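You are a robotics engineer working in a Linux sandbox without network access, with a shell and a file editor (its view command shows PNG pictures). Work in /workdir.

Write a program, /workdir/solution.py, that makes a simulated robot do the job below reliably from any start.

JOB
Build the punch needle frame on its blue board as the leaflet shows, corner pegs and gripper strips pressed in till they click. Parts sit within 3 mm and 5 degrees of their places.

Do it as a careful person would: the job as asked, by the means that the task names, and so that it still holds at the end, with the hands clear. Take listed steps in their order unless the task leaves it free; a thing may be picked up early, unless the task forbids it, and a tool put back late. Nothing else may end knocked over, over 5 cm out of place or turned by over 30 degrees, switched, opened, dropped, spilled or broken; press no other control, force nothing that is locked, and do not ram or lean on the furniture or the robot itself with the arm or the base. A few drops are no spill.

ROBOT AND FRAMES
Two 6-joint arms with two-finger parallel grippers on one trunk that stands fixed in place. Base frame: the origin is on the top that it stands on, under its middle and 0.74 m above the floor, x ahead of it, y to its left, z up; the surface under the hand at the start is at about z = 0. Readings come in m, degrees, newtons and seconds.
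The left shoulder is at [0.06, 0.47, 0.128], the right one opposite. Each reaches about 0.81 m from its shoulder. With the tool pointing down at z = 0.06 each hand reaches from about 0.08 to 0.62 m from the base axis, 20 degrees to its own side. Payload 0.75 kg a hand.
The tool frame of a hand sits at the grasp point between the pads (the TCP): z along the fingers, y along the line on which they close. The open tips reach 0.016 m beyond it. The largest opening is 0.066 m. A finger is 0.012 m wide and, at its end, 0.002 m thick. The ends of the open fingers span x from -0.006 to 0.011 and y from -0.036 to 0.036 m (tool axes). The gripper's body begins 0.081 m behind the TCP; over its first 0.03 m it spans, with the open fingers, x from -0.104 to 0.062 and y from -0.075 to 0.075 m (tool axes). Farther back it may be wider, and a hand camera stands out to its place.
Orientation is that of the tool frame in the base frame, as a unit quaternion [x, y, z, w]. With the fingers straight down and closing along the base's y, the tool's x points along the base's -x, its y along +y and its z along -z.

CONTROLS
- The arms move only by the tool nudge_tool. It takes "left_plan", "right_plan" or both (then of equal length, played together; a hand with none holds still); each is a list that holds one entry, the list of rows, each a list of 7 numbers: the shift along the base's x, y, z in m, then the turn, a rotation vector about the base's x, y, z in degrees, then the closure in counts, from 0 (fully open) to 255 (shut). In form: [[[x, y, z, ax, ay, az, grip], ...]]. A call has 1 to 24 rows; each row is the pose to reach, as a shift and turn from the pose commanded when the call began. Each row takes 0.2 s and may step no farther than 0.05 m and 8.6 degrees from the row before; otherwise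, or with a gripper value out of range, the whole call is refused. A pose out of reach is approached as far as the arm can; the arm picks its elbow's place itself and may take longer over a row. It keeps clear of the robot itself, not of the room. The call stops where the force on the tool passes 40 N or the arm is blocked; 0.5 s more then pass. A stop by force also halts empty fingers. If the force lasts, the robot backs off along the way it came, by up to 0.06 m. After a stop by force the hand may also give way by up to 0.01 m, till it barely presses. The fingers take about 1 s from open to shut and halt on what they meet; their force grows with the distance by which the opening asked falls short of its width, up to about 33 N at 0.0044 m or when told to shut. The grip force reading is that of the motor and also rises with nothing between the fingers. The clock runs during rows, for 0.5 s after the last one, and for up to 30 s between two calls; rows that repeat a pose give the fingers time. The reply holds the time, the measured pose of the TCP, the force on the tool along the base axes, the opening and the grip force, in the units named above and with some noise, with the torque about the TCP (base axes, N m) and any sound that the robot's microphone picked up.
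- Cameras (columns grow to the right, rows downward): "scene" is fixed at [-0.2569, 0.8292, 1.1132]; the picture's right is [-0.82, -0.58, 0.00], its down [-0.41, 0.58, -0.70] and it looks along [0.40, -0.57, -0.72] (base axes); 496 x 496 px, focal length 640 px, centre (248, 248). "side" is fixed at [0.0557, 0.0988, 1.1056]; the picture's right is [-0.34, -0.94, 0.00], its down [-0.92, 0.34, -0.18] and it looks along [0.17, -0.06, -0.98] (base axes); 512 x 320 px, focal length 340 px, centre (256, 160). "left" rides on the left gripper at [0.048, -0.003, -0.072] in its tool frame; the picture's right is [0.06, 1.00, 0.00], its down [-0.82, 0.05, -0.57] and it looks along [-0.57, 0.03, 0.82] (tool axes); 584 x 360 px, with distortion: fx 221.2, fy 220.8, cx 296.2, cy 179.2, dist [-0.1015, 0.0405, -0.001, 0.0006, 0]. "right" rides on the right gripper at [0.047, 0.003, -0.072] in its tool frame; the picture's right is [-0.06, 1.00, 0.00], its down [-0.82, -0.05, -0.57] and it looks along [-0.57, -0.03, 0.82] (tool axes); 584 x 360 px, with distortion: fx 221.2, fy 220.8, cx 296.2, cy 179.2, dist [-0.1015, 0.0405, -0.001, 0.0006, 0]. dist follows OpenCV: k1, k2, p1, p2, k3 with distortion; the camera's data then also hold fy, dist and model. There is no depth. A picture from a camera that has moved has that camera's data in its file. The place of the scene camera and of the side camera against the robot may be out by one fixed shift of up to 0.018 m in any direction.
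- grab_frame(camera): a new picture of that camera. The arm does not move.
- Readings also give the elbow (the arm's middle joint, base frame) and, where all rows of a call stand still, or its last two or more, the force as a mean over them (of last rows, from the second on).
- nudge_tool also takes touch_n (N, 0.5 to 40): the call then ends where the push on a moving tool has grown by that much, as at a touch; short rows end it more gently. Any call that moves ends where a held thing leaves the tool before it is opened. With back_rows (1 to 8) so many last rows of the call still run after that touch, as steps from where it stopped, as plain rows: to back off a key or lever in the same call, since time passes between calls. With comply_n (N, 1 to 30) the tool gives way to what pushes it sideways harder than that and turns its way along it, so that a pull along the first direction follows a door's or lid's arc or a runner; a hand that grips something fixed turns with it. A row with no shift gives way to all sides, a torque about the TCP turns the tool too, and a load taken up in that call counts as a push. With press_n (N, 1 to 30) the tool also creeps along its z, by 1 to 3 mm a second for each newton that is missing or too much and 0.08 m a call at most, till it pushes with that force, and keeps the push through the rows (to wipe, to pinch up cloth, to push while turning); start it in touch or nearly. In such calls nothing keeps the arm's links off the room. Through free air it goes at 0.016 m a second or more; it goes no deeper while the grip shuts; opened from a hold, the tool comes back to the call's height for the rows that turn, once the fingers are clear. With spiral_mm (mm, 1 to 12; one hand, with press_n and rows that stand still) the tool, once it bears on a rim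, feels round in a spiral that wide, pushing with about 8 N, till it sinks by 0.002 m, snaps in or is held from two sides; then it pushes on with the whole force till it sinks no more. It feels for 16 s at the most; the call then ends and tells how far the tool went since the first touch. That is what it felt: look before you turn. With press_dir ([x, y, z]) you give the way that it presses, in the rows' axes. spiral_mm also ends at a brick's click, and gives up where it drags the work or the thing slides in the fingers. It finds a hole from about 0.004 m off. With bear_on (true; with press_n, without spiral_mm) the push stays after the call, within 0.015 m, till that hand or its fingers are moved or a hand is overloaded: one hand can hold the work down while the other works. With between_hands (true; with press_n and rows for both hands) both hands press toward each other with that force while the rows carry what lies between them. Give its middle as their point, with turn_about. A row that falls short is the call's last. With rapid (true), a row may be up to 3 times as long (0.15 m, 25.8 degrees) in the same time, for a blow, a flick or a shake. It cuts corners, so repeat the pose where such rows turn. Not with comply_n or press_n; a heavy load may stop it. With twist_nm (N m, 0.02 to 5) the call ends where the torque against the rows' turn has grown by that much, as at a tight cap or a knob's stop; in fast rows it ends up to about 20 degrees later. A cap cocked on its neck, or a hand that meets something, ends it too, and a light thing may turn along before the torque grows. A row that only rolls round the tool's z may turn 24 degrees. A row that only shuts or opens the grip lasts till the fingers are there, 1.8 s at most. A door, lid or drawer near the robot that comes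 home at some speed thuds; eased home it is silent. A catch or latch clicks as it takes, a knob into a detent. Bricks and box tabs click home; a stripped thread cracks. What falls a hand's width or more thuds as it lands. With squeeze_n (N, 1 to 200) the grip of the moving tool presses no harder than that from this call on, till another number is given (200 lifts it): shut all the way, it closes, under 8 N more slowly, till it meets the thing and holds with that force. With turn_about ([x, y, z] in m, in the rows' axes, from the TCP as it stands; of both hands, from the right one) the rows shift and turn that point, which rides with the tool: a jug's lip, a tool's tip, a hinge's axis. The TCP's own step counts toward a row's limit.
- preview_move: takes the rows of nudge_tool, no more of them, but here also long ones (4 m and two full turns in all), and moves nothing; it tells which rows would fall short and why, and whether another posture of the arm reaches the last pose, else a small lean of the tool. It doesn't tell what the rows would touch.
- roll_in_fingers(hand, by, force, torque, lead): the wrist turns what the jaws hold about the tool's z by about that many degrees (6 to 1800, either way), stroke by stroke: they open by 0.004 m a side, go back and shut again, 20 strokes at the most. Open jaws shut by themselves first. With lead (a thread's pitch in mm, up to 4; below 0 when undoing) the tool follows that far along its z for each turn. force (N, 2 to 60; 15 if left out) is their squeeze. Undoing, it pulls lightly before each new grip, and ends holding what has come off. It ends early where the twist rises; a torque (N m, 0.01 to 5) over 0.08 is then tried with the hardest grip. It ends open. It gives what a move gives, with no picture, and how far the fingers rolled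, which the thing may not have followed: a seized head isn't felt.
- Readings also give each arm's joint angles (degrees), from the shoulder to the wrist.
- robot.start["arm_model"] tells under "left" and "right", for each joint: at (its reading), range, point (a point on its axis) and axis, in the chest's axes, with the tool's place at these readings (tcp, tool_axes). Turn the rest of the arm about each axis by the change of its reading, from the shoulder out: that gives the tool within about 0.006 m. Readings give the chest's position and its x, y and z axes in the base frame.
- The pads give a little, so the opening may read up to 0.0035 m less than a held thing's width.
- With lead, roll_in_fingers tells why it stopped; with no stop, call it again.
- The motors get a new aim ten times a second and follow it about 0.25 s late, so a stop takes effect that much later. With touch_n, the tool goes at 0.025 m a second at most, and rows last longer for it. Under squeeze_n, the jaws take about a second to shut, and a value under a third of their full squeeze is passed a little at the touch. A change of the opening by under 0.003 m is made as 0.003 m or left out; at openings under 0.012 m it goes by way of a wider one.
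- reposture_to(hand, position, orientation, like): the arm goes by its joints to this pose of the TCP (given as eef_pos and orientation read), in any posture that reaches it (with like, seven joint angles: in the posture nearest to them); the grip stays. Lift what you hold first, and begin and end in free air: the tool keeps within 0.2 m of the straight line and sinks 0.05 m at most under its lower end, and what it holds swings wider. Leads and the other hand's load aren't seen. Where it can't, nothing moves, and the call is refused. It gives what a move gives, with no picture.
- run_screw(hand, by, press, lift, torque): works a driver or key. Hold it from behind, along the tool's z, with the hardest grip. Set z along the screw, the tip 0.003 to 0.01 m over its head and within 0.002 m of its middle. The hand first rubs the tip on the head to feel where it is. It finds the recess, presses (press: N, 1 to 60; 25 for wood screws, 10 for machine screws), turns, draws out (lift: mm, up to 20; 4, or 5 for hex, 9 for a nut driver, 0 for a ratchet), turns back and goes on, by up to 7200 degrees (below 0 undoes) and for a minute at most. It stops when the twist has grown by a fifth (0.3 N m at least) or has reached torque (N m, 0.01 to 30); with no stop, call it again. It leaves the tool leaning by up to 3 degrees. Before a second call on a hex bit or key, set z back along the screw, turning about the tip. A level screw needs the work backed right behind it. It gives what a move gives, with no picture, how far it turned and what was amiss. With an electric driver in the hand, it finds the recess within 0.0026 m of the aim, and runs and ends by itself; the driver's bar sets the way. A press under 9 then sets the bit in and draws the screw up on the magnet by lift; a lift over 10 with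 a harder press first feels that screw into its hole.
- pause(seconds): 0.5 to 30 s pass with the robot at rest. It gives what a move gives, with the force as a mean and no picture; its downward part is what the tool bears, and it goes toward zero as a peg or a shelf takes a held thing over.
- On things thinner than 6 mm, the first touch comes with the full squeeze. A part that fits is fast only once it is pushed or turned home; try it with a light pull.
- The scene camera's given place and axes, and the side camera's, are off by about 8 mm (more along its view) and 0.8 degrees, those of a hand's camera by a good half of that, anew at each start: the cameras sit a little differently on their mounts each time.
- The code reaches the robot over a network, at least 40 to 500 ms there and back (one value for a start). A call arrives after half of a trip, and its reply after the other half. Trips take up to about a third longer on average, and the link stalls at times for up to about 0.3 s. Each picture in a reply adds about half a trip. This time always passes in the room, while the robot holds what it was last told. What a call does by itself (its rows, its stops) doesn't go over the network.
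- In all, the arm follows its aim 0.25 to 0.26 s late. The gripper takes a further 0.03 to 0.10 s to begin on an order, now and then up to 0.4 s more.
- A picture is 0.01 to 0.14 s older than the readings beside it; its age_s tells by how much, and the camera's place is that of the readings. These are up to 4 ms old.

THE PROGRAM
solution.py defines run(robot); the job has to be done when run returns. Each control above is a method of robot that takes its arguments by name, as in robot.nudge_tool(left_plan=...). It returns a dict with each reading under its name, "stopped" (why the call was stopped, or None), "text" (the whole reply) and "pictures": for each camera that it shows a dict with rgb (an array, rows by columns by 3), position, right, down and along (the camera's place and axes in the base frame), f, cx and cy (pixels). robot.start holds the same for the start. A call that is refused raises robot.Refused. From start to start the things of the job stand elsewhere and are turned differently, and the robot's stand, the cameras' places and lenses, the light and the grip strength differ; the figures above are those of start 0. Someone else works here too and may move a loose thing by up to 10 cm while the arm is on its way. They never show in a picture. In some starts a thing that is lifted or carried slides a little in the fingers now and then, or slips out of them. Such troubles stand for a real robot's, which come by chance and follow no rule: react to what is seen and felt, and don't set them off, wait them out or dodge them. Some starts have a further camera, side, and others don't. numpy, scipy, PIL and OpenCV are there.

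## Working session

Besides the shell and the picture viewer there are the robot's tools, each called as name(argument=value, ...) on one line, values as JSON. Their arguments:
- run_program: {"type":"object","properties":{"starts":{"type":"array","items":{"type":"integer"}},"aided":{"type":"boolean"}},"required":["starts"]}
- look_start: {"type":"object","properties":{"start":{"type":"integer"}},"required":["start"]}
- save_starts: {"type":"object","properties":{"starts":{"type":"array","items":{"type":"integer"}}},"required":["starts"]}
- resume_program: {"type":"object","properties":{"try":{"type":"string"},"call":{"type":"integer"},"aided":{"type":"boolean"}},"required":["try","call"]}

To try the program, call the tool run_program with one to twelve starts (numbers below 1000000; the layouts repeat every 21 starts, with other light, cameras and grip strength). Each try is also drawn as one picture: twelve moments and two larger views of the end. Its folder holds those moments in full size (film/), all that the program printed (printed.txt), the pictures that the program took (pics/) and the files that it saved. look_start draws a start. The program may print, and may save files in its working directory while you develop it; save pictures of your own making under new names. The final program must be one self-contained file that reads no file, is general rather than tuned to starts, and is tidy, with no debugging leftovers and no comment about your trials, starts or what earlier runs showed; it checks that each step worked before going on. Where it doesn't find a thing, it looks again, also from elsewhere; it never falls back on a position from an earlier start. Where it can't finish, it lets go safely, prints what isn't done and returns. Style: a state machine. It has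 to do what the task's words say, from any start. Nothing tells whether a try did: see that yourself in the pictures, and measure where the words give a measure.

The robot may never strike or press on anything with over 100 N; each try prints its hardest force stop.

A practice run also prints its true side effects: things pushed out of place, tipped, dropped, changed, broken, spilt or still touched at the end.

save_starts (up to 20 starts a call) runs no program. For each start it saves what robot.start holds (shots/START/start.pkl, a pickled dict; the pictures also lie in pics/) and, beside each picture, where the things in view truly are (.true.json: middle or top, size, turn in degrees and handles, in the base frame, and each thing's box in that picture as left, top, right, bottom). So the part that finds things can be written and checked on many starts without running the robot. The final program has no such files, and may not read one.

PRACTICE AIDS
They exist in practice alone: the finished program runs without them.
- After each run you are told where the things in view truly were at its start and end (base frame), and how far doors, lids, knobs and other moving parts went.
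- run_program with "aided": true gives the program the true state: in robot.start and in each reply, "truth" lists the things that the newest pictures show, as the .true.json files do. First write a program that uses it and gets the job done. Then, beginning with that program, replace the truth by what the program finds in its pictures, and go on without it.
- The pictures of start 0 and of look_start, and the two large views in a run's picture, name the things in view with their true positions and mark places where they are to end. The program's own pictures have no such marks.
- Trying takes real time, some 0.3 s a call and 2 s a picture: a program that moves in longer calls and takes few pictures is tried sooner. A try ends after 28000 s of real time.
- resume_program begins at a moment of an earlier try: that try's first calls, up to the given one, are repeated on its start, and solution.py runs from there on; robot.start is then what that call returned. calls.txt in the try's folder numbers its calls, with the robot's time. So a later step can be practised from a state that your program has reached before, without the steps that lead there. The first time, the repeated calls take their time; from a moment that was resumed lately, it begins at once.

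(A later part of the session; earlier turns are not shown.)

View /workdir/runs/047_start185/film.png

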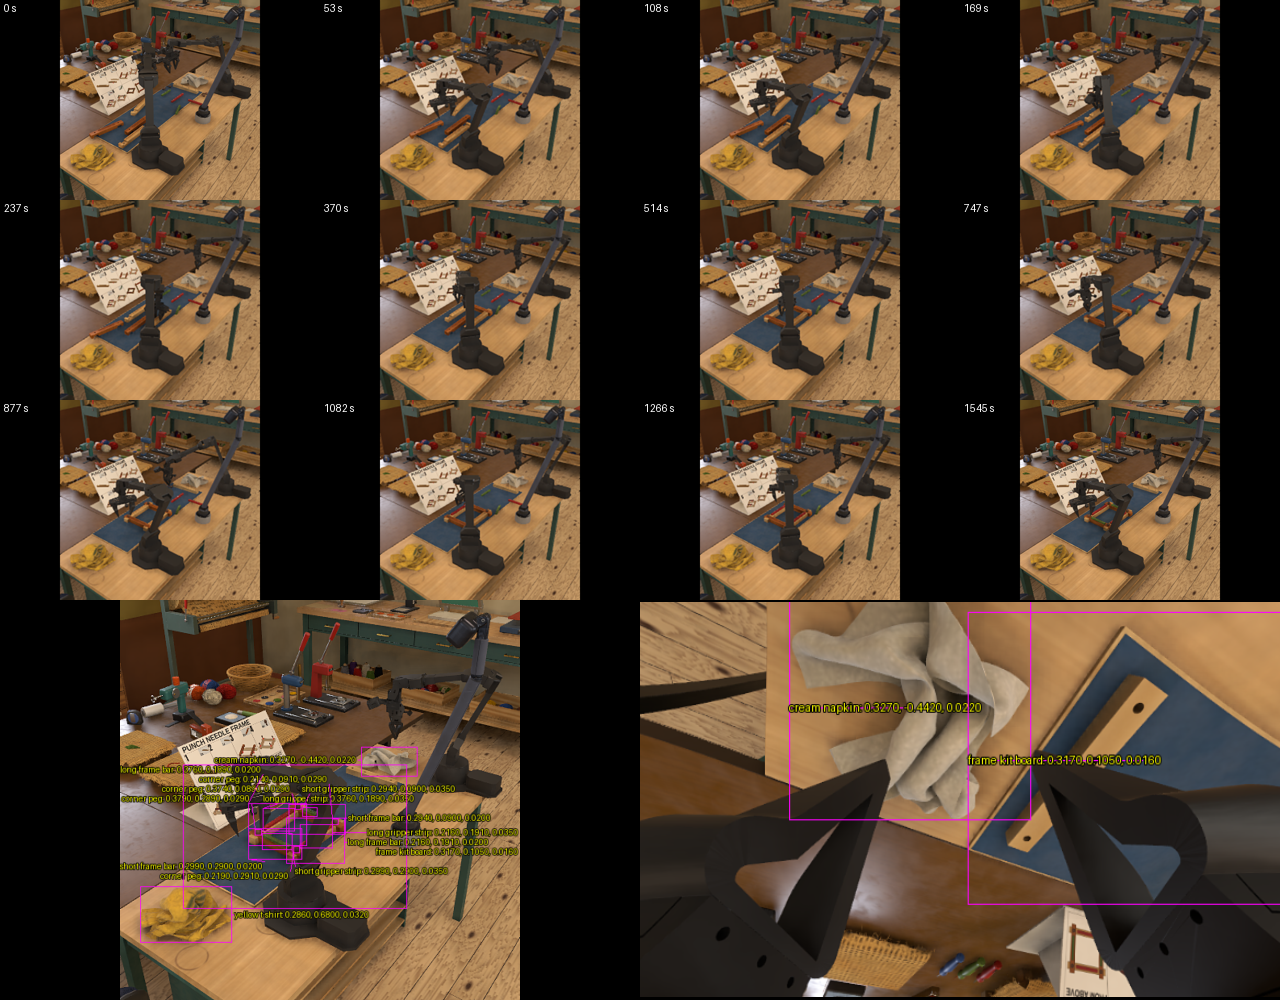

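View /workdir/start0/pics/000_scene.png

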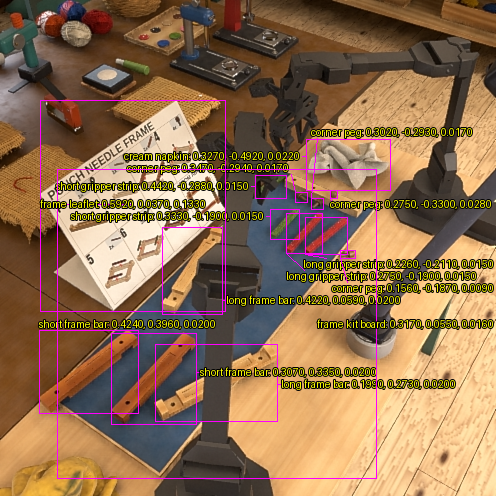

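```bash
cd /workdir && cp -r src /tmp/src_bak10 && cat src/a_math.py src/b_shapes.py src/j_tactics.py
```

```text
import itertools
from dataclasses import dataclass, field, replace
from functools import partial

import cv2
import numpy as np
from scipy.spatial.transform import Rotation

cv2.setNumThreads(1)

# ------------------------------------------------------------------ poses

X, Y, Z = np.eye(3)
DOWN = np.diag([-1.0, 1.0, -1.0])
DEG = np.pi / 180
norm = np.linalg.norm


def unit(v):
    return v / np.maximum(norm(v, axis=-1, keepdims=True), 1e-12)


def skew(v):
    return np.array([[0, -v[2], v[1]], [v[2], 0, -v[0]], [-v[1], v[0], 0]])


def turn(rotvec):
    return cv2.Rodrigues(np.asarray(rotvec, float).reshape(3, 1))[0]


def turn_of(R):
    return Rotation.from_matrix(R).as_rotvec()


def swing(a, b):
    """The shortest turn that takes the unit vector a to b, as a rotation vector."""
    axis = np.cross(a, b)
    return unit(axis) * np.arctan2(norm(axis), a @ b)


def pose(p=(0, 0, 0), R=np.eye(3)):
    T = np.eye(4)
    T[:3, :3], T[:3, 3] = R, p
    return T


def flat(x, y, z, yaw):
    return pose((x, y, z), turn(Z * yaw))


def heading(T):
    return np.arctan2(T[1, 0], T[0, 0])


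def levelled(T):
    return flat(*T[:3, 3], heading(T))


def inverse(T):
    return pose(-T[:3, :3].T @ T[:3, 3], T[:3, :3].T)


def carry(T, points):
    return np.asarray(points) @ T[:3, :3].T + T[:3, 3]


def shifted(T, shift):
    return pose(T[:3, 3] + shift, T[:3, :3])


def nudged(T, step):
    """T after a shift (step[:3]) and a turn about its own origin (step[3:])."""
    return pose(T[:3, 3] + step[:3], turn(step[3:]) @ T[:3, :3])


def step_between(A, B):
    return np.r_[B[:3, 3] - A[:3, 3], turn_of(B[:3, :3] @ A[:3, :3].T)]


def twists(point, R=np.eye(3)):
    """Maps a shift and a turn about `point`, in the axes R, to a twist about the origin."""
    out = np.zeros((6, 6))
    out[:3, :3] = out[3:, 3:] = R
    out[:3, 3:] = skew(point) @ R
    return out


def six(shift, angle):
    """A step's six numbers from its shift and its turn, each one number or three."""
    return np.r_[np.broadcast_to(shift, 3), np.broadcast_to(angle, 3)].astype(float)

# ------------------------------------------------------------------ shapes

FELT, WOOD, ORANGE, RED, GREEN, BROWN, ROBOT, OTHER = range(8)

BOARD_TOP = 0.008
FELT_HALF = np.array([0.1408, 0.4262])
BOARD_HALF = np.array([0.145, 0.43])
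RACK_CENTRE, RACK_HALF, RACK_PITCH = np.array([-0.013, -0.3855, 0.0195]), np.array([0.1073, 0.015, 0.0115]), 0.058
BAR_WIDTH, BAR_HEIGHT, NOTCH_WIDTH, HOLE_RADIUS = 0.030, 0.024, 0.0308, 0.0042
LONG_NOTCH, SHORT_NOTCH = 0.100, 0.080
GROOVE_WIDTH, GROOVE_DEPTH = 0.0155, 0.004
STRIP_WIDTH, STRIP_HEIGHT, PIN_PITCH = 0.014, 0.0115, 0.0035
HEAD_RADIUS, HEAD_LENGTH, SHANK_RADIUS, SHANK_LENGTH = 0.009, 0.014, 0.004, 0.021
SITE_HALF = np.array([0.13, 0.11])
FINGER_TIP = np.array([0.0035, 0.0, 0.0155])
SAMPLE_STEP, BEVEL = 0.002, 0.00013


class Shape:
    """Points on a thing's edges, each with its tangent and the normals of the two faces that meet there,
    and the boxes that the thing fills."""

    def __init__(self, stuff):
        self.stuff = stuff
        self.samples, self.boxes = [], []

    def edge(self, a, b, first, second, outline=True, stuff=None):
        a, b = np.array([a, b]) - BEVEL * outline * (first + second)
        count = max(2, round(norm(b - a) / SAMPLE_STEP))
        for i in range(count):
            self.samples.append((a + (b - a) * (i + 0.5) / count, unit(b - a), first, second, outline,
                                 self.stuff if stuff is None else stuff, i - count // 2, norm(b - a) / count))

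    def ring(self, centre, radius, first, facing, outline, count=16):
        for i in range(count):
            out = turn(Z * 2 * np.pi * i / count) @ X
            self.samples.append((centre + radius * out, np.cross(Z, out), first, facing * out, outline,
                                 self.stuff, i, 4 * np.pi * radius / count))

    def prism(self, profile, width, centre=(0, 0, 0), stuff=None):
        """A profile in x and z, anticlockwise, drawn out along y."""
        corners = np.array([(x, 0, z) for x, z in profile]) + centre
        ends = np.roll(corners, -1, axis=0)
        normals = np.cross(Y, unit(ends - corners))
        for a, b, normal, earlier in zip(corners, ends, normals, np.roll(normals, 1, axis=0)):
            for side in (Y, -Y):
                self.edge(a + side * width / 2, b + side * width / 2, normal, side, stuff=stuff)
            self.edge(a - Y * width / 2, a + Y * width / 2, normal, earlier, np.cross(normal, earlier)[1] > 0, stuff)

    def block(self, half, centre=(0, 0, 0), stuff=None):
        x, y, z = half
        self.prism([(-x, -z), (x, -z), (x, z), (-x, z)], 2 * y, centre, stuff)
        self.boxes.append(np.r_[np.subtract(centre, half), np.add(centre, half)])

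    def done(self, low, high):
        (self.point, self.tangent, self.first, self.second,
         self.outline, self.stuffs, self.rank, self.spacing) = map(np.array, zip(*self.samples))
        self.boxes, self.low, self.high = np.array(self.boxes), np.array(low), np.array(high)
        self.corners = np.array(list(itertools.product(*zip(low, high))))
        return self

    def seen_from(self, eye):
        """The edge points, their tangents and their outward directions, and which of them face the eye
        and lie on the outline."""
        sight = unit(eye - self.point)
        a, b = (sight * self.first).sum(1), (sight * self.second).sum(1)
        outline = self.outline & (a * b <= 0)
        shown = (np.maximum(a, b) > 0) & (outline | (np.minimum(abs(a), abs(b)) > 0.15))
        return self.point, self.tangent, self.first + self.second, shown, outline

    def hides(self, points, eye, margin):
        ray = eye - points
        ray[abs(ray) < 1e-9] = 1e-9
        a = (self.boxes[:, :3] - margin - points[:, None]) / ray[:, None]
        b = (self.boxes[:, 3:] + margin - points[:, None]) / ray[:, None]
        enter, leave = np.minimum(a, b).max(2), np.maximum(a, b).min(2)
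        return ((leave > np.maximum(enter, 0)) & (enter < 1)).any(1)

    def distance(self, points):
        """From each point to the thing, below zero inside it."""
        gap = np.maximum(self.boxes[:, :3] - points[:, None], points[:, None] - self.boxes[:, 3:])
        return (norm(np.maximum(gap, 0), axis=2) + np.minimum(gap.max(2), 0)).min(1)


class PegShape(Shape):
    """A peg along z, head up, with its origin under the head."""

    PROFILE = ((HEAD_LENGTH, 0.0063), (HEAD_LENGTH - 0.003, HEAD_RADIUS), (0.001, HEAD_RADIUS), (0, 0.008),
               (0, SHANK_RADIUS), (0.001 - SHANK_LENGTH, SHANK_RADIUS), (-SHANK_LENGTH, 0.003))

    def __init__(self):
        super().__init__(BROWN)
        slopes = [np.array([0.0, 1.0])] + [unit(np.array([z0 - z1, r1 - r0]))
                                           for (z0, r0), (z1, r1) in zip(self.PROFILE, self.PROFILE[1:])] + [np.array([0.0, -1.0])]
        self.flanks = []
        for i, (z, radius) in enumerate(self.PROFILE):
            if i != 4:
                count = 28 if radius > 0.005 else 14
                for k in range(count):
                    out = turn(Z * 2 * np.pi * k / count) @ X
                    first, second = (s[0] * out + s[1] * Z for s in slopes[i:i + 2])
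                    self.samples.append((z * Z + radius * out, np.cross(Z, out), first, second, True, BROWN, k, 0.004))
        self.rims = len(self.samples)
        for top, bottom, radius in ((HEAD_LENGTH - 0.004, 0.002, HEAD_RADIUS), (-0.002, 0.002 - SHANK_LENGTH, SHANK_RADIUS)):
            for side in (1, -1):
                for k, z in enumerate(np.arange(bottom, top + 1e-4, 0.002)):
                    self.samples.append((z * Z, Z, X, X, True, BROWN, k, 0.004))
                    self.flanks.append(side * radius)
        self.flanks = np.array(self.flanks)
        self.cylinders = ((0.0005, HEAD_LENGTH - 0.0005, HEAD_RADIUS), (0.0005 - SHANK_LENGTH, 0.001, SHANK_RADIUS))
        self.done((-HEAD_RADIUS, -HEAD_RADIUS, -SHANK_LENGTH), (HEAD_RADIUS, HEAD_RADIUS, HEAD_LENGTH))

    def seen_from(self, eye):
        point, tangent, outward, shown, outline = super().seen_from(eye)
        point, toward = point.copy(), unit(eye * [1, 1, 0])
        lean = np.minimum(abs(self.flanks) / max(norm(eye[:2]), 1e-6), 1)
        out = np.outer(lean, toward) + np.outer(np.sign(self.flanks) * np.sqrt(1 - lean ** 2), np.cross(Z, toward))
        point[self.rims:] += out * abs(self.flanks)[:, None]
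        outward[self.rims:], outline[self.rims:] = out, lean < 0.9
        return point, tangent, outward, outline | (shown & (point[:, 2] == HEAD_LENGTH) & (toward @ eye < eye[2])), outline

    def hides(self, points, eye, margin):
        ray, hit = eye - points, np.zeros(len(points), bool)
        for bottom, top, radius in self.cylinders:
            ends = np.sort((np.array([bottom - margin, top + margin]) - points[:, 2:]) / (ray[:, 2:] + 1e-12), axis=1)
            enter, leave = np.maximum(ends[:, 0], 0), np.minimum(ends[:, 1], 1)
            nearest = -(points[:, :2] * ray[:, :2]).sum(1) / ((ray[:, :2] ** 2).sum(1) + 1e-12)
            at = points + np.clip(nearest, enter, leave)[:, None] * ray
            hit |= (enter < leave) & (norm(at[:, :2], axis=1) < radius + margin)
        return hit

    def distance(self, points):
        gaps = [np.c_[norm(points[:, :2], axis=1) - radius, np.maximum(bottom - points[:, 2], points[:, 2] - top)]
                for bottom, top, radius in self.cylinders]
        return np.min([norm(np.maximum(g, 0), axis=1) + np.minimum(g.max(1), 0) for g in gaps], axis=0)


def bar_shape(stuff, length, notch, notches_up, groove):
    shape = Shape(stuff)
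    end, w, h = length / 2, BAR_WIDTH / 2, BAR_HEIGHT / 2
    a, b = notch - NOTCH_WIDTH / 2, notch + NOTCH_WIDTH / 2
    profile = [(-end, -h), (end, -h), (end, h), (b, h), (b, 0), (a, 0), (a, h), (-a, h), (-a, 0), (-b, 0), (-b, h), (-end, h)]
    shape.prism(profile if notches_up else [(-x, -z) for x, z in profile], BAR_WIDTH)
    x, y, floor = groove / 2, GROOVE_WIDTH / 2, h - GROOVE_DEPTH
    low, high = (-h, 0) if notches_up else (0, h)
    boxes = [(-a, -w, -h, a, w, floor)]
    for s in (1, -1):
        shape.edge((-x, s * y, h), (x, s * y, h), Z, -s * Y, False)
        shape.edge((s * x, -y, h), (s * x, y, h), Z, -s * X, False)
        shape.ring(np.array([s * notch, 0, high]), HOLE_RADIUS, Z, -1, False)
        boxes += [(-a, s * y, floor, a, s * w, h), (s * x, -w, floor, s * a, w, h),
                  (s * a, -w, low, s * b, w, high), (s * b, -w, -h, s * end, w, h)]
    shape.boxes = [np.r_[np.minimum(box[:3], box[3:]), np.maximum(box[:3], box[3:])] for box in boxes]
    return shape.done((-end, -w, -h), (end, w, h))


def strip_shape(stuff, length):
    shape, half = Shape(stuff), np.array([length, STRIP_WIDTH, STRIP_HEIGHT]) / 2
    shape.block(half)
    return shape.done(-half, half)


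def board_shape():
    shape = Shape(WOOD)
    x, y = FELT_HALF
    for s in (1, -1):
        shape.edge((-x, s * y, BOARD_TOP), (x, s * y, BOARD_TOP), Z + s * Y / 99, -Z + s * Y / 99, stuff=FELT)
        shape.edge((s * x, -y, BOARD_TOP), (s * x, y, BOARD_TOP), Z + s * X / 99, -Z + s * X / 99, stuff=FELT)
    shape.block(RACK_HALF, RACK_CENTRE)
    for i in range(4):
        shape.ring(RACK_CENTRE + ((i - 1.5) * RACK_PITCH, 0, RACK_HALF[2]), 0.0046, Z, -1, False)
    return shape.done((*-BOARD_HALF, 0), (*BOARD_HALF, RACK_CENTRE[2] + RACK_HALF[2]))


def finger_lines(width, side):
    """One finger's edges in the tool frame: far inner root, far tip, near tip, outer tip and outer shoulder."""
    far, near = np.array([-0.0014, width / 2, 0.0155]), np.array([0.0084, width / 2, 0.0155])
    outer = near + 0.002 * Y
    return np.array([far + 0.085 * np.array([-0.367, 0.103, -1]), far, near, outer,
                     outer + 0.036 * np.array([0.2, 0.438, -1])]) * [1, side, 1]


def finger_shape(width):
    shape = Shape(ROBOT)
    for side in (1, -1):
        root, far, near, outer, shoulder = finger_lines(width, side)
        for a, b, span, out in ((far, root, (0.05, 0.65), -side * Y), (far, near, (0.15, 0.85), -side * Y),
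                                (outer, shoulder, (0.06, 0.72), X + Z)):
            shape.edge(a + (b - a) * span[0], a + (b - a) * span[1], out / 99 + Z, out / 99 - Z)
    shape.boxes = np.zeros((0, 6))
    return shape.done((-0.03, -0.05, -0.05), (0.02, 0.05, 0.02))


SHAPES = {"board": board_shape(), "peg": PegShape(),
          "long bar": bar_shape(WOOD, 0.26, LONG_NOTCH, True, 0.1515),
          "short bar": bar_shape(ORANGE, 0.22, SHORT_NOTCH, False, 0.1113),
          "long strip": strip_shape(RED, 0.15), "short strip": strip_shape(GREEN, 0.11)}
KIT = {"long bar": 2, "short bar": 2, "long strip": 2, "short strip": 2, "peg": 4}

# ------------------------------------------------------------------ tactics

BUILDER, FEEDER = HANDS
DETOUR, CRAMPED = 5.0, 12.0


def cheapest(options):
    """The option, a move or a tuple that begins with one, that costs least."""
    return min(options, key=lambda option: (option[0] if isinstance(option, tuple) else option).cost)


def plus(move, cost):
    return replace(move, cost=move.cost + cost)


class Tactics:
    """Finds each part's way to its slot: straight there, by way of the other hand, or by way of a better place."""

    def __init__(self, world, planner, frame):
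        self.world, self.planner, self.frame = world, planner, frame

    def free_slots(self, part):
        """The slots of the present step that this part could go into now."""
        return [slot for slot in self.frame.step() if slot.kind == part.kind and not slot.part
                and all(blocker is part for blocker in self.frame.blockers(slot))]

    def seats(self, part):
        return [goal for slot in self.free_slots(part) for goal in self.frame.goals(slot)]

    def resting_places(self, part, hand, up):
        """Poses on free ground, with the face `up` up, where the hand that needs the part next reaches it."""
        next_hand = BUILDER if part.kind != "peg" and up[2, 2] > 0.5 else FEEDER
        goals = []
        for cost, x, y, yaw in self.planner.spots(part, {hand, next_hand}, self.frame.site):
            for T in (resting(self.world, part.kind, x, y, yaw + flip) for flip in (0, np.pi)):
                if part.kind == "peg":
                    tip = carry(T, MARKS["peg"][0])
                    goals += [(cost + 10, pose(tip, turn(-T[:3, 1] * 50 * DEG)) @ pose(-tip) @ T)]
                    cost += min(10, cheapest(Move(self.planner.awkwardness(FEEDER, T @ g.tool)) for g in shank_grasps()).cost)
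                else:
                    T = shifted(T, Z * (abs(up[:3, 2] @ part.shape.high) - part.shape.high[2])) @ inverse(up)
                goals.append((cost, T))
        return goals

    def shifting(self, part, hands=HANDS):
        """The best way to take a part in order to set it down elsewhere."""
        up = np.eye(4) if part.kind == "peg" else side_up(part.T)
        moves = [self.planner.best_pick([hand], part, any_grasps(part), self.resting_places(part, hand, up))
                 for hand in hands if self.planner.best_pick([hand], part, any_grasps(part))]
        return plus(cheapest(moves + [Move()]), DETOUR * (1 + part.moves))

    def fetching(self, part, hands=HANDS):
        """The best way to take a part, whether it is wanted now or only in the way."""
        planner, seats, feeder = self.planner, self.seats(part), [hand for hand in hands if hand == FEEDER]
        if not seats:
            direct = Move()
        elif part.kind != "peg":
            up = side_up(part.T)
            if up[2, 2] > 0.5:
                direct = planner.best_pick(hands, part, beam_grasps(part, up), seats)
            else:
                direct = planner.best_pick(hands, part, beam_grasps(part, up, at_end=True))
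        elif part.T[2, 2] > 0.9:
            direct = planner.best_pick(hands, part, upright_peg_grasps(), seats)
        else:
            direct = planner.best_pick(feeder, part, shank_grasps() if part.T[2, 2] > -0.9 else [])
        return direct if direct.cost < DETOUR else cheapest([direct, self.shifting(part, hands)])

    def shoving(self, part):
        """The best way, if any pays, to push a part that is hard to take to where that is easier."""
        planner, start, best = self.planner, part.T, Move()
        hardship = lambda: planner.best_pick(HANDS, part, any_grasps(part)).cost
        bound = hardship() - 2 - part.moves
        core = carry(start, np.linspace(part.shape.low, part.shape.high, 9) * (Z if part.kind == "peg" else X))
        gap = planner.part_gap(core, part, 0.008).min()
        for way, grasps in shoves(part) if part.kind != "peg" or abs(start[2, 2]) < 0.5 else ():
            for push in np.outer((0.02, 0.04, 0.07), unit(start[:3, :3] @ way * (1, 1, 0))):
                if planner.part_gap(np.linspace(core, core + push, 8).reshape(-1, 3), part).min() < gap - 0.002:
                    break
                drop = ground(self.world, start[:3, 3]) - ground(self.world, start[:3, 3] + push)
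                move = plus(planner.best_shove(part, grasps, push), 20 * norm(push) + 200 * abs(drop))
                if move.cost < bound:
                    part.T = shifted(start, push - drop * Z)
                    move, part.T = replace(plus(move, hardship()), goal=part.T), start
                if move.cost < bound:
                    best, bound = move, move.cost
        return best

    def next_shove(self):
        """A push for a wanted part, or for one that blocks a slot."""
        step = self.frame.step()
        parts = [part for part in self.world.loose_parts() if self.free_slots(part)] or min(map(self.frame.blockers, step), key=len)
        return cheapest([(self.shoving(part), part) for part in parts] + [(Move(), None)])

    def next_pick(self):
        """A part that is wanted; else one that blocks a slot; else a neighbour that leaves the fingers no room."""
        step, loose = self.frame.step(), self.world.loose_parts()
        wanted = [part for part in loose if part.kind == step[0].kind]
        groups = [[part for part in wanted if self.free_slots(part)], min(map(self.frame.blockers, step), key=len)]
        crowded = [part.T for part in wanted + groups[1]] + [self.frame.seat(slot) for slot in step]
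        nearness = lambda part: part.shape.distance(carry(inverse(part.T), np.array(crowded)[:, :3, 3])).min()
        groups += [[part] for part in sorted(loose, key=nearness) if part.kind != step[0].kind and nearness(part) < 0.05]
        for group in groups:
            move, part = cheapest([(self.fetching(part), part) for part in group] + [(Move(), None)])
            if move:
                return move, part
        return Move(), None

    def fitting(self, part):
        """The best slot for a held part, if the hand has it from above."""
        held = Grasp(inverse(part.T), part.width)
        slots = self.free_slots(part) if part.T[2, 2] < -0.8 else []
        return cheapest([(self.planner.best_place(part.holder, part, held, self.frame.goals(slot)), slot) for slot in slots] + [(Move(), None)])

    def handing(self, part):
        """The best way for the other hand to take a held part from above, or at least a quarter turn nearer to it."""
        taker, seats = other_hand(part.holder), self.seats(part)
        if part.T[2, 2] < -0.8 or not seats:
            return Move()
        if part.kind == "peg":
            grasps = [g for g in upright_peg_grasps() if self.planner.best_place(taker, part, g, seats, DETOUR)]
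        else:
            grasps = beam_grasps(part, np.eye(4) if part.T[2, 2] < 0.7 else pose(R=turn(X * np.pi / 2)))
        return self.planner.best_meeting(part, grasps)

    def setting_down(self, part):
        up = np.eye(4) if part.kind == "peg" else side_up(pose(R=DOWN) @ part.T)
        goals = [(cost + 500 * height, shifted(T, Z * height))
                 for cost, T in self.resting_places(part, part.holder, up) for height in (0, 0.004, 0.008, 0.016)]
        return plus(self.planner.best_place(part.holder, part, Grasp(inverse(part.T), part.width), goals), DETOUR * (1 + part.moves))
```

```bash
cd /workdir && cat src/e_world.py
```

```text
# ------------------------------------------------------------------ what is known

HANDS = ("left", "right")
OFFSET, SAG, BASE, TOOL, DRIFT, MOUNT = (slice(a, b) for a, b in ((0, 6), (6, 10), (10, 16), (16, 22), (22, 28), (28, 34)))
ARM_TERMS = 34
DRIFT_SPREAD = six(0.0003, 0.0012)
ARM_SPREAD = np.r_[0.012, 0.008, 0.012, 0.035, 0.035, 0.04, 0.001, 0.002, 0.005, 0.005,
                   six((0.006, 0.003, 0.002), (0.004, 0.008, 0.003)), six(0.0006, 0.003), DRIFT_SPREAD, six(0.005, 0.005)]
MODEL_ERROR = np.diag(six(0.00015, 0.0015) ** 2)
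FAIR, GOOD, SURE = 0.5, 0.65, 0.88
PLAIN = {"long bar": SURE, "short bar": SURE, "long strip": GOOD, "short strip": GOOD, "peg": 0.75}
MOVED = {kind: six((0.004, 0.004, 0.002), (0.03, 0.03, 0.05)) for kind in KIT}
MOVED.update(board=six((0.003, 0.003, 0), (0, 0, 0.008)), peg=six((0.003, 0.003, 0.002), (0.1, 0.1, 0.2)))
ON_THE_LEVEL = six((1, 1, 0.2), (0.2, 0.2, 1))
SLIPPED, ROLLED = six((0.004, 0.0005, 0.003), (0.02, 0.12, 0.02)), six((0.0004, 0.0004, 0), (0, 0, 0.01))


def camera_pose(frame):
    u, _, v = np.linalg.svd(np.array([frame["right"], frame["down"], frame["along"]]).T)
    return pose(frame["position"], u @ v)


def unspun(T, way):
    """A round part's pose, turned about its own z till its x points most nearly that way."""
    y = unit(np.cross(T[:3, 2], way))
    return pose(T[:3, 3], np.c_[np.cross(y, T[:3, 2]), y, T[:3, 2]])


def hanging(T, down):
    """A peg's pose with its x toward `down`, unless the peg itself points that way."""
    return unspun(T, down if abs(T[:3, 2] @ down) < 0.9 else X)


@dataclass(eq=False)
class Body:
    """The board or a part. T is its pose in the room, or in the tool frame of the hand that holds it."""
    kind: str
    slot: slice
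    T: np.ndarray = None
    holder: str = None
    width: float = 0.0
    last_pose: np.ndarray = None
    missed: int = 0
    queries: int = 0
    placed: bool = False
    pins_known: bool = False
    moves: int = 0
    failed_grasps: list = field(default_factory=list)

    @property
    def shape(self):
        return SHAPES[self.kind]


class World:
    """A Kalman filter over the errors of both arms and their cameras and the poses of the board and the parts."""

    def __init__(self, arms, start):
        self.chains = {h: arms[h].chain for h in HANDS}
        self.stated_mount = {h: inverse(arms[h].T) @ camera_pose(start["pictures"][h]) for h in HANDS}
        self.first = {h: i * ARM_TERMS for i, h in enumerate(HANDS)}
        self.errors = {h: np.zeros(ARM_TERMS) for h in HANDS}
        self.last_q = {h: arms[h].q for h in HANDS}
        kinds = ["board"] + [kind for kind, count in KIT.items() for _ in range(count)]
        self.bodies = [Body(kind, slice(2 * ARM_TERMS + 6 * i, 2 * ARM_TERMS + 6 * i + 6)) for i, kind in enumerate(kinds)]
        self.board, self.parts = self.bodies[0], self.bodies[1:]
        self.P = np.diag(np.r_[ARM_SPREAD, ARM_SPREAD, np.zeros(6 * len(kinds))] ** 2)
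        self.rng, self.losses = np.random.default_rng(0), []

    def columns(self, hand, terms):
        return slice(self.first[hand] + terms.start, self.first[hand] + terms.stop)

    def tool(self, hand, q):
        """The tool's true pose at these readings, and its twist for each term of the state."""
        e, chain = self.errors[hand], self.chains[hand]
        load = chain.gravity(q)[1:5]
        T, points, axes = chain.forward(q + e[OFFSET] + np.r_[0, e[SAG] * load, 0])
        base = pose(chain.shoulder + e[BASE][:3], turn(e[BASE][3:])) @ pose(-chain.shoulder)
        T = nudged(base @ T @ nudged(np.eye(4), e[TOOL]), e[DRIFT])
        H = np.zeros((6, len(self.P)))
        H[:, self.columns(hand, OFFSET)] = joints = np.r_[np.cross(points, axes).T, axes.T]
        H[:, self.columns(hand, SAG)] = joints[:, 1:5] * load
        H[:, self.columns(hand, BASE)] = twists(chain.shoulder)
        H[:, self.columns(hand, TOOL)] = twists(T[:3, 3], T[:3, :3])
        H[:, self.columns(hand, DRIFT)] = twists(T[:3, 3])
        return T, H

    def reading_for(self, hand, goal):
        """What the arm must read for the tool to be truly at the goal."""
        aim = goal
        for _ in range(4):
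            aim = nudged(aim, step_between(self.tool(hand, self.chains[hand].inverse(aim))[0], goal))
        return aim

    def mount(self, hand):
        return nudged(self.stated_mount[hand], self.errors[hand][MOUNT])

    def camera(self, picture):
        T, H = self.tool(picture.hand, picture.q)
        C = T @ self.mount(picture.hand)
        H[:, self.columns(picture.hand, MOUNT)] = twists(C[:3, 3], T[:3, :3])
        return C, H

    def locate(self, body):
        """A body's pose in the room, and its twist for each term of the state."""
        parent, H = self.tool(body.holder, self.last_q[body.holder]) if body.holder else (np.eye(4), np.zeros((6, len(self.P))))
        T = parent @ body.T
        H[:, body.slot] = twists(T[:3, 3], parent[:3, :3])
        return T, H

    def put(self, body, T, spread, holder=None):
        """Starts a body's estimate anew."""
        body.T, body.holder, body.missed, body.queries = T, holder, 0, min(body.queries, 2)
        self.P[body.slot, :] = self.P[:, body.slot] = 0
        self.loosen(body, spread)

    def attach(self, body, T, host):
        """Starts a body's estimate anew, at a pose that is fixed to another body."""
        J = np.eye(len(self.P))
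        J[body.slot] = 0
        J[body.slot, host.slot] = twists(host.T[:3, 3] - T[:3, 3])
        body.T, self.P = T, J @ self.P @ J.T
        self.loosen(body, six(0.0003, 0.004))

    def forget(self, body):
        body.last_pose = self.locate(body)[0]
        self.losses.append(body.last_pose[:3, 3])
        body.T, body.holder, body.missed, body.placed, body.failed_grasps = None, None, 0, False, []

    def loose_parts(self):
        return [part for part in self.parts if part.T is not None and not part.holder and not part.placed]

    def solids(self):
        """What others may lie on."""
        return [body for body in self.bodies if body.T is not None and not body.holder and (body is self.board or "bar" in body.kind)]

    def rehome(self, body, holder):
        """From now on the body moves with that hand, or stays in the room."""
        T, H = self.locate(body)
        parent, parent_terms = self.tool(holder, self.last_q[holder]) if holder else (np.eye(4), 0)
        J = np.eye(len(self.P))
        J[body.slot] = np.linalg.solve(twists(T[:3, 3], parent[:3, :3]), H - parent_terms)
        self.P = J @ self.P @ J.T
        body.T, body.holder = inverse(parent) @ T, holder

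    def grip(self, body, hand, planned):
        """The closing pads centre the body and square it; along them it stays where it was."""
        self.rehome(body, hand)
        tip, planned = pose(FINGER_TIP), shifted(planned, -Y * carry(planned, body.shape.corners.mean(0)))
        if body.kind == "peg":
            body.T = unspun(body.T, planned[:3, 0])
        slip = step_between(tip, body.T @ inverse(planned) @ tip)
        free = np.array([1, 0, 1, 0, 1, 0])
        body.T = nudged(tip, slip * free) @ inverse(tip) @ planned
        self.P[body.slot, :] *= free[:, None]
        self.P[:, body.slot] *= free
        self.loosen(body, six(0.0004, 0.05 if body.kind == "peg" else (0.012, 0.012, 0.005)))
        body.placed = False

    def save(self):
        return self.P.copy(), {h: e.copy() for h, e in self.errors.items()}, [body.T for body in self.bodies]

    def restore(self, saved):
        self.P, self.errors = saved[0].copy(), {h: e.copy() for h, e in saved[1].items()}
        for body, T in zip(self.bodies, saved[2]):
            body.T, body.missed = T, 0

    def loosen(self, body, spread, axes=np.eye(3)):
        self.loosen_together([body], spread, FINGER_TIP if body.holder else body.T[:3, 3], axes)

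    def loosen_together(self, bodies, spread, pivot, axes=np.eye(3)):
        """Allows that the bodies have shifted, and turned about the pivot, as one."""
        J = np.zeros((len(self.P), 6))
        for body in bodies:
            J[body.slot] = twists(pivot - body.T[:3, 3], axes) * spread
        self.P = self.P + J @ J.T

    def follow_arm(self, hand, q):
        """The part of the arm's error that no term explains is forgotten as the arm moves on."""
        keep = np.exp(-norm(q - self.last_q[hand]) / 0.4 - 0.01)
        drift = self.columns(hand, DRIFT)
        self.errors[hand][DRIFT] *= keep
        self.P[drift, :] *= keep
        self.P[:, drift] *= keep
        self.P[drift, drift] += np.diag(DRIFT_SPREAD ** 2) * (1 - keep ** 2)
        self.last_q[hand] = q

    def shift_state(self, change):
        for hand in HANDS:
            self.errors[hand] = self.errors[hand] + change[self.columns(hand, slice(0, ARM_TERMS))]
        for body in self.bodies:
            if body.T is not None:
                T = nudged(body.T, change[body.slot])
                body.T = unspun(T, body.T[:3, 0]) if body.kind == "peg" else T

    def relation(self, picture, body):
        """The camera's and the body's pose, and the body's step against the camera for each term of the state."""
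        C, camera_terms = self.camera(picture)
        T, body_terms = self.locate(body) if body else self.tool(picture.hand, picture.q)
        return C, T, twists(-T[:3, 3]) @ (body_terms - camera_terms)

    def absorb(self, picture, body, match):
        """Corrects the state by a match that was made with the present covariance."""
        C, T, H = self.relation(picture, body)
        cross = self.P @ H.T
        cover = H @ cross + MODEL_ERROR
        wanted = inverse(C) @ nudged(T, (H @ cross) @ np.linalg.solve(cover, match.step))
        gain = np.linalg.solve(cover, cross.T).T
        self.shift_state(gain @ match.step)
        C, T, _ = self.relation(picture, body)
        self.shift_state(gain @ step_between(T, C @ wanted))
        self.P -= cross @ np.linalg.solve(np.eye(6) + match.information @ cover, match.information) @ cross.T
        self.P = (self.P + self.P.T) / 2

    def constrain(self, H, gap, spread, gate=np.inf):
        """Takes in that H times the state's error is `gap`, unless that is too unlikely."""
        cross = self.P @ H.T
        weigh = np.linalg.inv(H @ cross + np.diag(spread ** 2))
        if gap @ weigh @ gap > gate ** 2:
            return False
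        self.shift_state(cross @ weigh @ gap)
        self.P -= cross @ weigh @ cross.T
        return True

    def screens(self, body):
        """What may stand between a camera and the body."""
        return [(other.shape, self.locate(other)[0], -2e-4 if other.placed else 5e-4)
                for other in self.bodies if other is not body and other.T is not None]

    def match(self, picture, body):
        """Fits a body (None for the camera's own fingers) to the picture; None where too little of it shows."""
        C, T, H = self.relation(picture, body)
        cover = H @ self.P @ H.T + MODEL_ERROR
        if body is None:
            outline = Outline(picture, C, finger_shape(picture.width), T, [], own=True)
        else:
            outline = Outline(picture, C, body.shape, T, self.screens(body))
        if outline.count < 12 or outline.scant and outline.sway(cover) > 1.5:
            return None
        match = outline.fit(cover, self.rng)
        if body and (body.holder or match.edges > 0.85 and match.count >= 40):
            match.fill = 1.0
        return match if match.count >= max(12, outline.count / 3) and (match.quality > 0.8 or not outline.scant) else None

    def match_moved(self, picture, body, match):
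        """Allows that a body has moved or slipped, if it then fits clearly better than by the given match."""
        tight = self.P
        self.loosen(body, SLIPPED if body.holder else MOVED[body.kind] * (ON_THE_LEVEL if self.unevenness(body) is not None else 1))
        wide = self.match(picture, body)
        if wide and wide.count >= 20 and wide.quality > max(0.8 if body.holder else 0.75, match.quality + 0.05 + 5 / wide.count):
            return wide
        self.P = tight
        return match

    def learn_mount(self, pictures):
        """Finds how one camera truly sits on its gripper from the outline of the fingers."""
        for picture in sorted(pictures, key=lambda p: -getattr(self.match(p, None), "quality", 0)):
            match = self.match(picture, None)
            if match and match.quality > 0.85:
                self.absorb(picture, None, match)

    def observe(self, picture):
        """Fits all that the picture should show, the surest first, and notes what has moved or is gone."""
        self.follow_arm(picture.hand, picture.q)
        picture.mask_fingers(self.mount(picture.hand))
        picture.matches = {}
        for body in sorted((b for b in self.bodies if b.T is not None), key=self.doubt):
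            if body.kind == "peg" and not (body.holder or body.placed):
                self.loosen(body, ROLLED)
            match = self.match(picture, body)
            if match is None:
                continue
            if match.quality < SURE and not body.placed:
                match = self.match_moved(picture, body, match)
            picture.matches[body] = match
            if match.quality > GOOD:
                self.absorb(picture, body, match)
                self.lay_flat(body)
                body.missed = 0
            elif match.quality < 0.45 and match.edges < 0.7 and match.count >= 20:
                body.missed += 1
        picture.camera = self.camera(picture)[0]

    def bears_out(self, picture, part):
        """Whether the picture shows the part. One that has stood up to several checks passes if nothing speaks against it."""
        needed = FAIR if part.holder else GOOD if part.placed or part.queries > 1 else PLAIN[part.kind]
        there = (part in picture.matches and picture.matches[part].quality > needed) or (part.queries > 2 and not part.missed)
        if not there:
            part.queries, part.missed = part.queries + 1, part.missed + 2
        return there

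    def doubt(self, body):
        """How far the body's middle may be off."""
        return np.sqrt(np.trace(self.P[body.slot, body.slot][:3, :3]))

    def on_felt(self, points, margin=0.0):
        return (abs(carry(inverse(self.board.T), points)[..., :2]) < FELT_HALF - margin).all(-1)

    def unevenness(self, body):
        """For a part that lies about level on the felt or the table, the rise and the turn that would make it lie exactly so."""
        if body.holder or body is self.board:
            return None
        peg, centre = body.kind == "peg", body.T[:3, 3]
        T = hanging(body.T, -Z) if peg else body.T
        axis = np.argmax(abs(T[2, :3]))
        tilt = swing(T[:3, axis] * np.sign(T[2, axis]), Z)
        gap = np.r_[BOARD_TOP * self.on_felt(centre) + body.shape.high[axis] - centre[2], tilt[:2]]
        near = abs(gap[0]) < 0.002 and norm(tilt) < (0.12 if peg else 0.03)
        even = self.on_felt(centre, 0.015) or not self.on_felt(carry(T, body.shape.corners), -0.006).any()
        return gap if near and even else None

    def lay_flat(self, body):
        peg, gap = body.kind == "peg", self.unevenness(body)
        if peg and not body.holder:
            body.T = hanging(body.T, -Z)
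        if gap is not None and self.P[body.slot, body.slot][2, 2] > 0.0002 ** 2:
            spread = np.array([0.0003, 0.03, 0.03] if peg else [0.00015, 0.002, 0.002])
            self.constrain(np.eye(len(self.P))[body.slot][2:5], gap, spread, gate=4)
```

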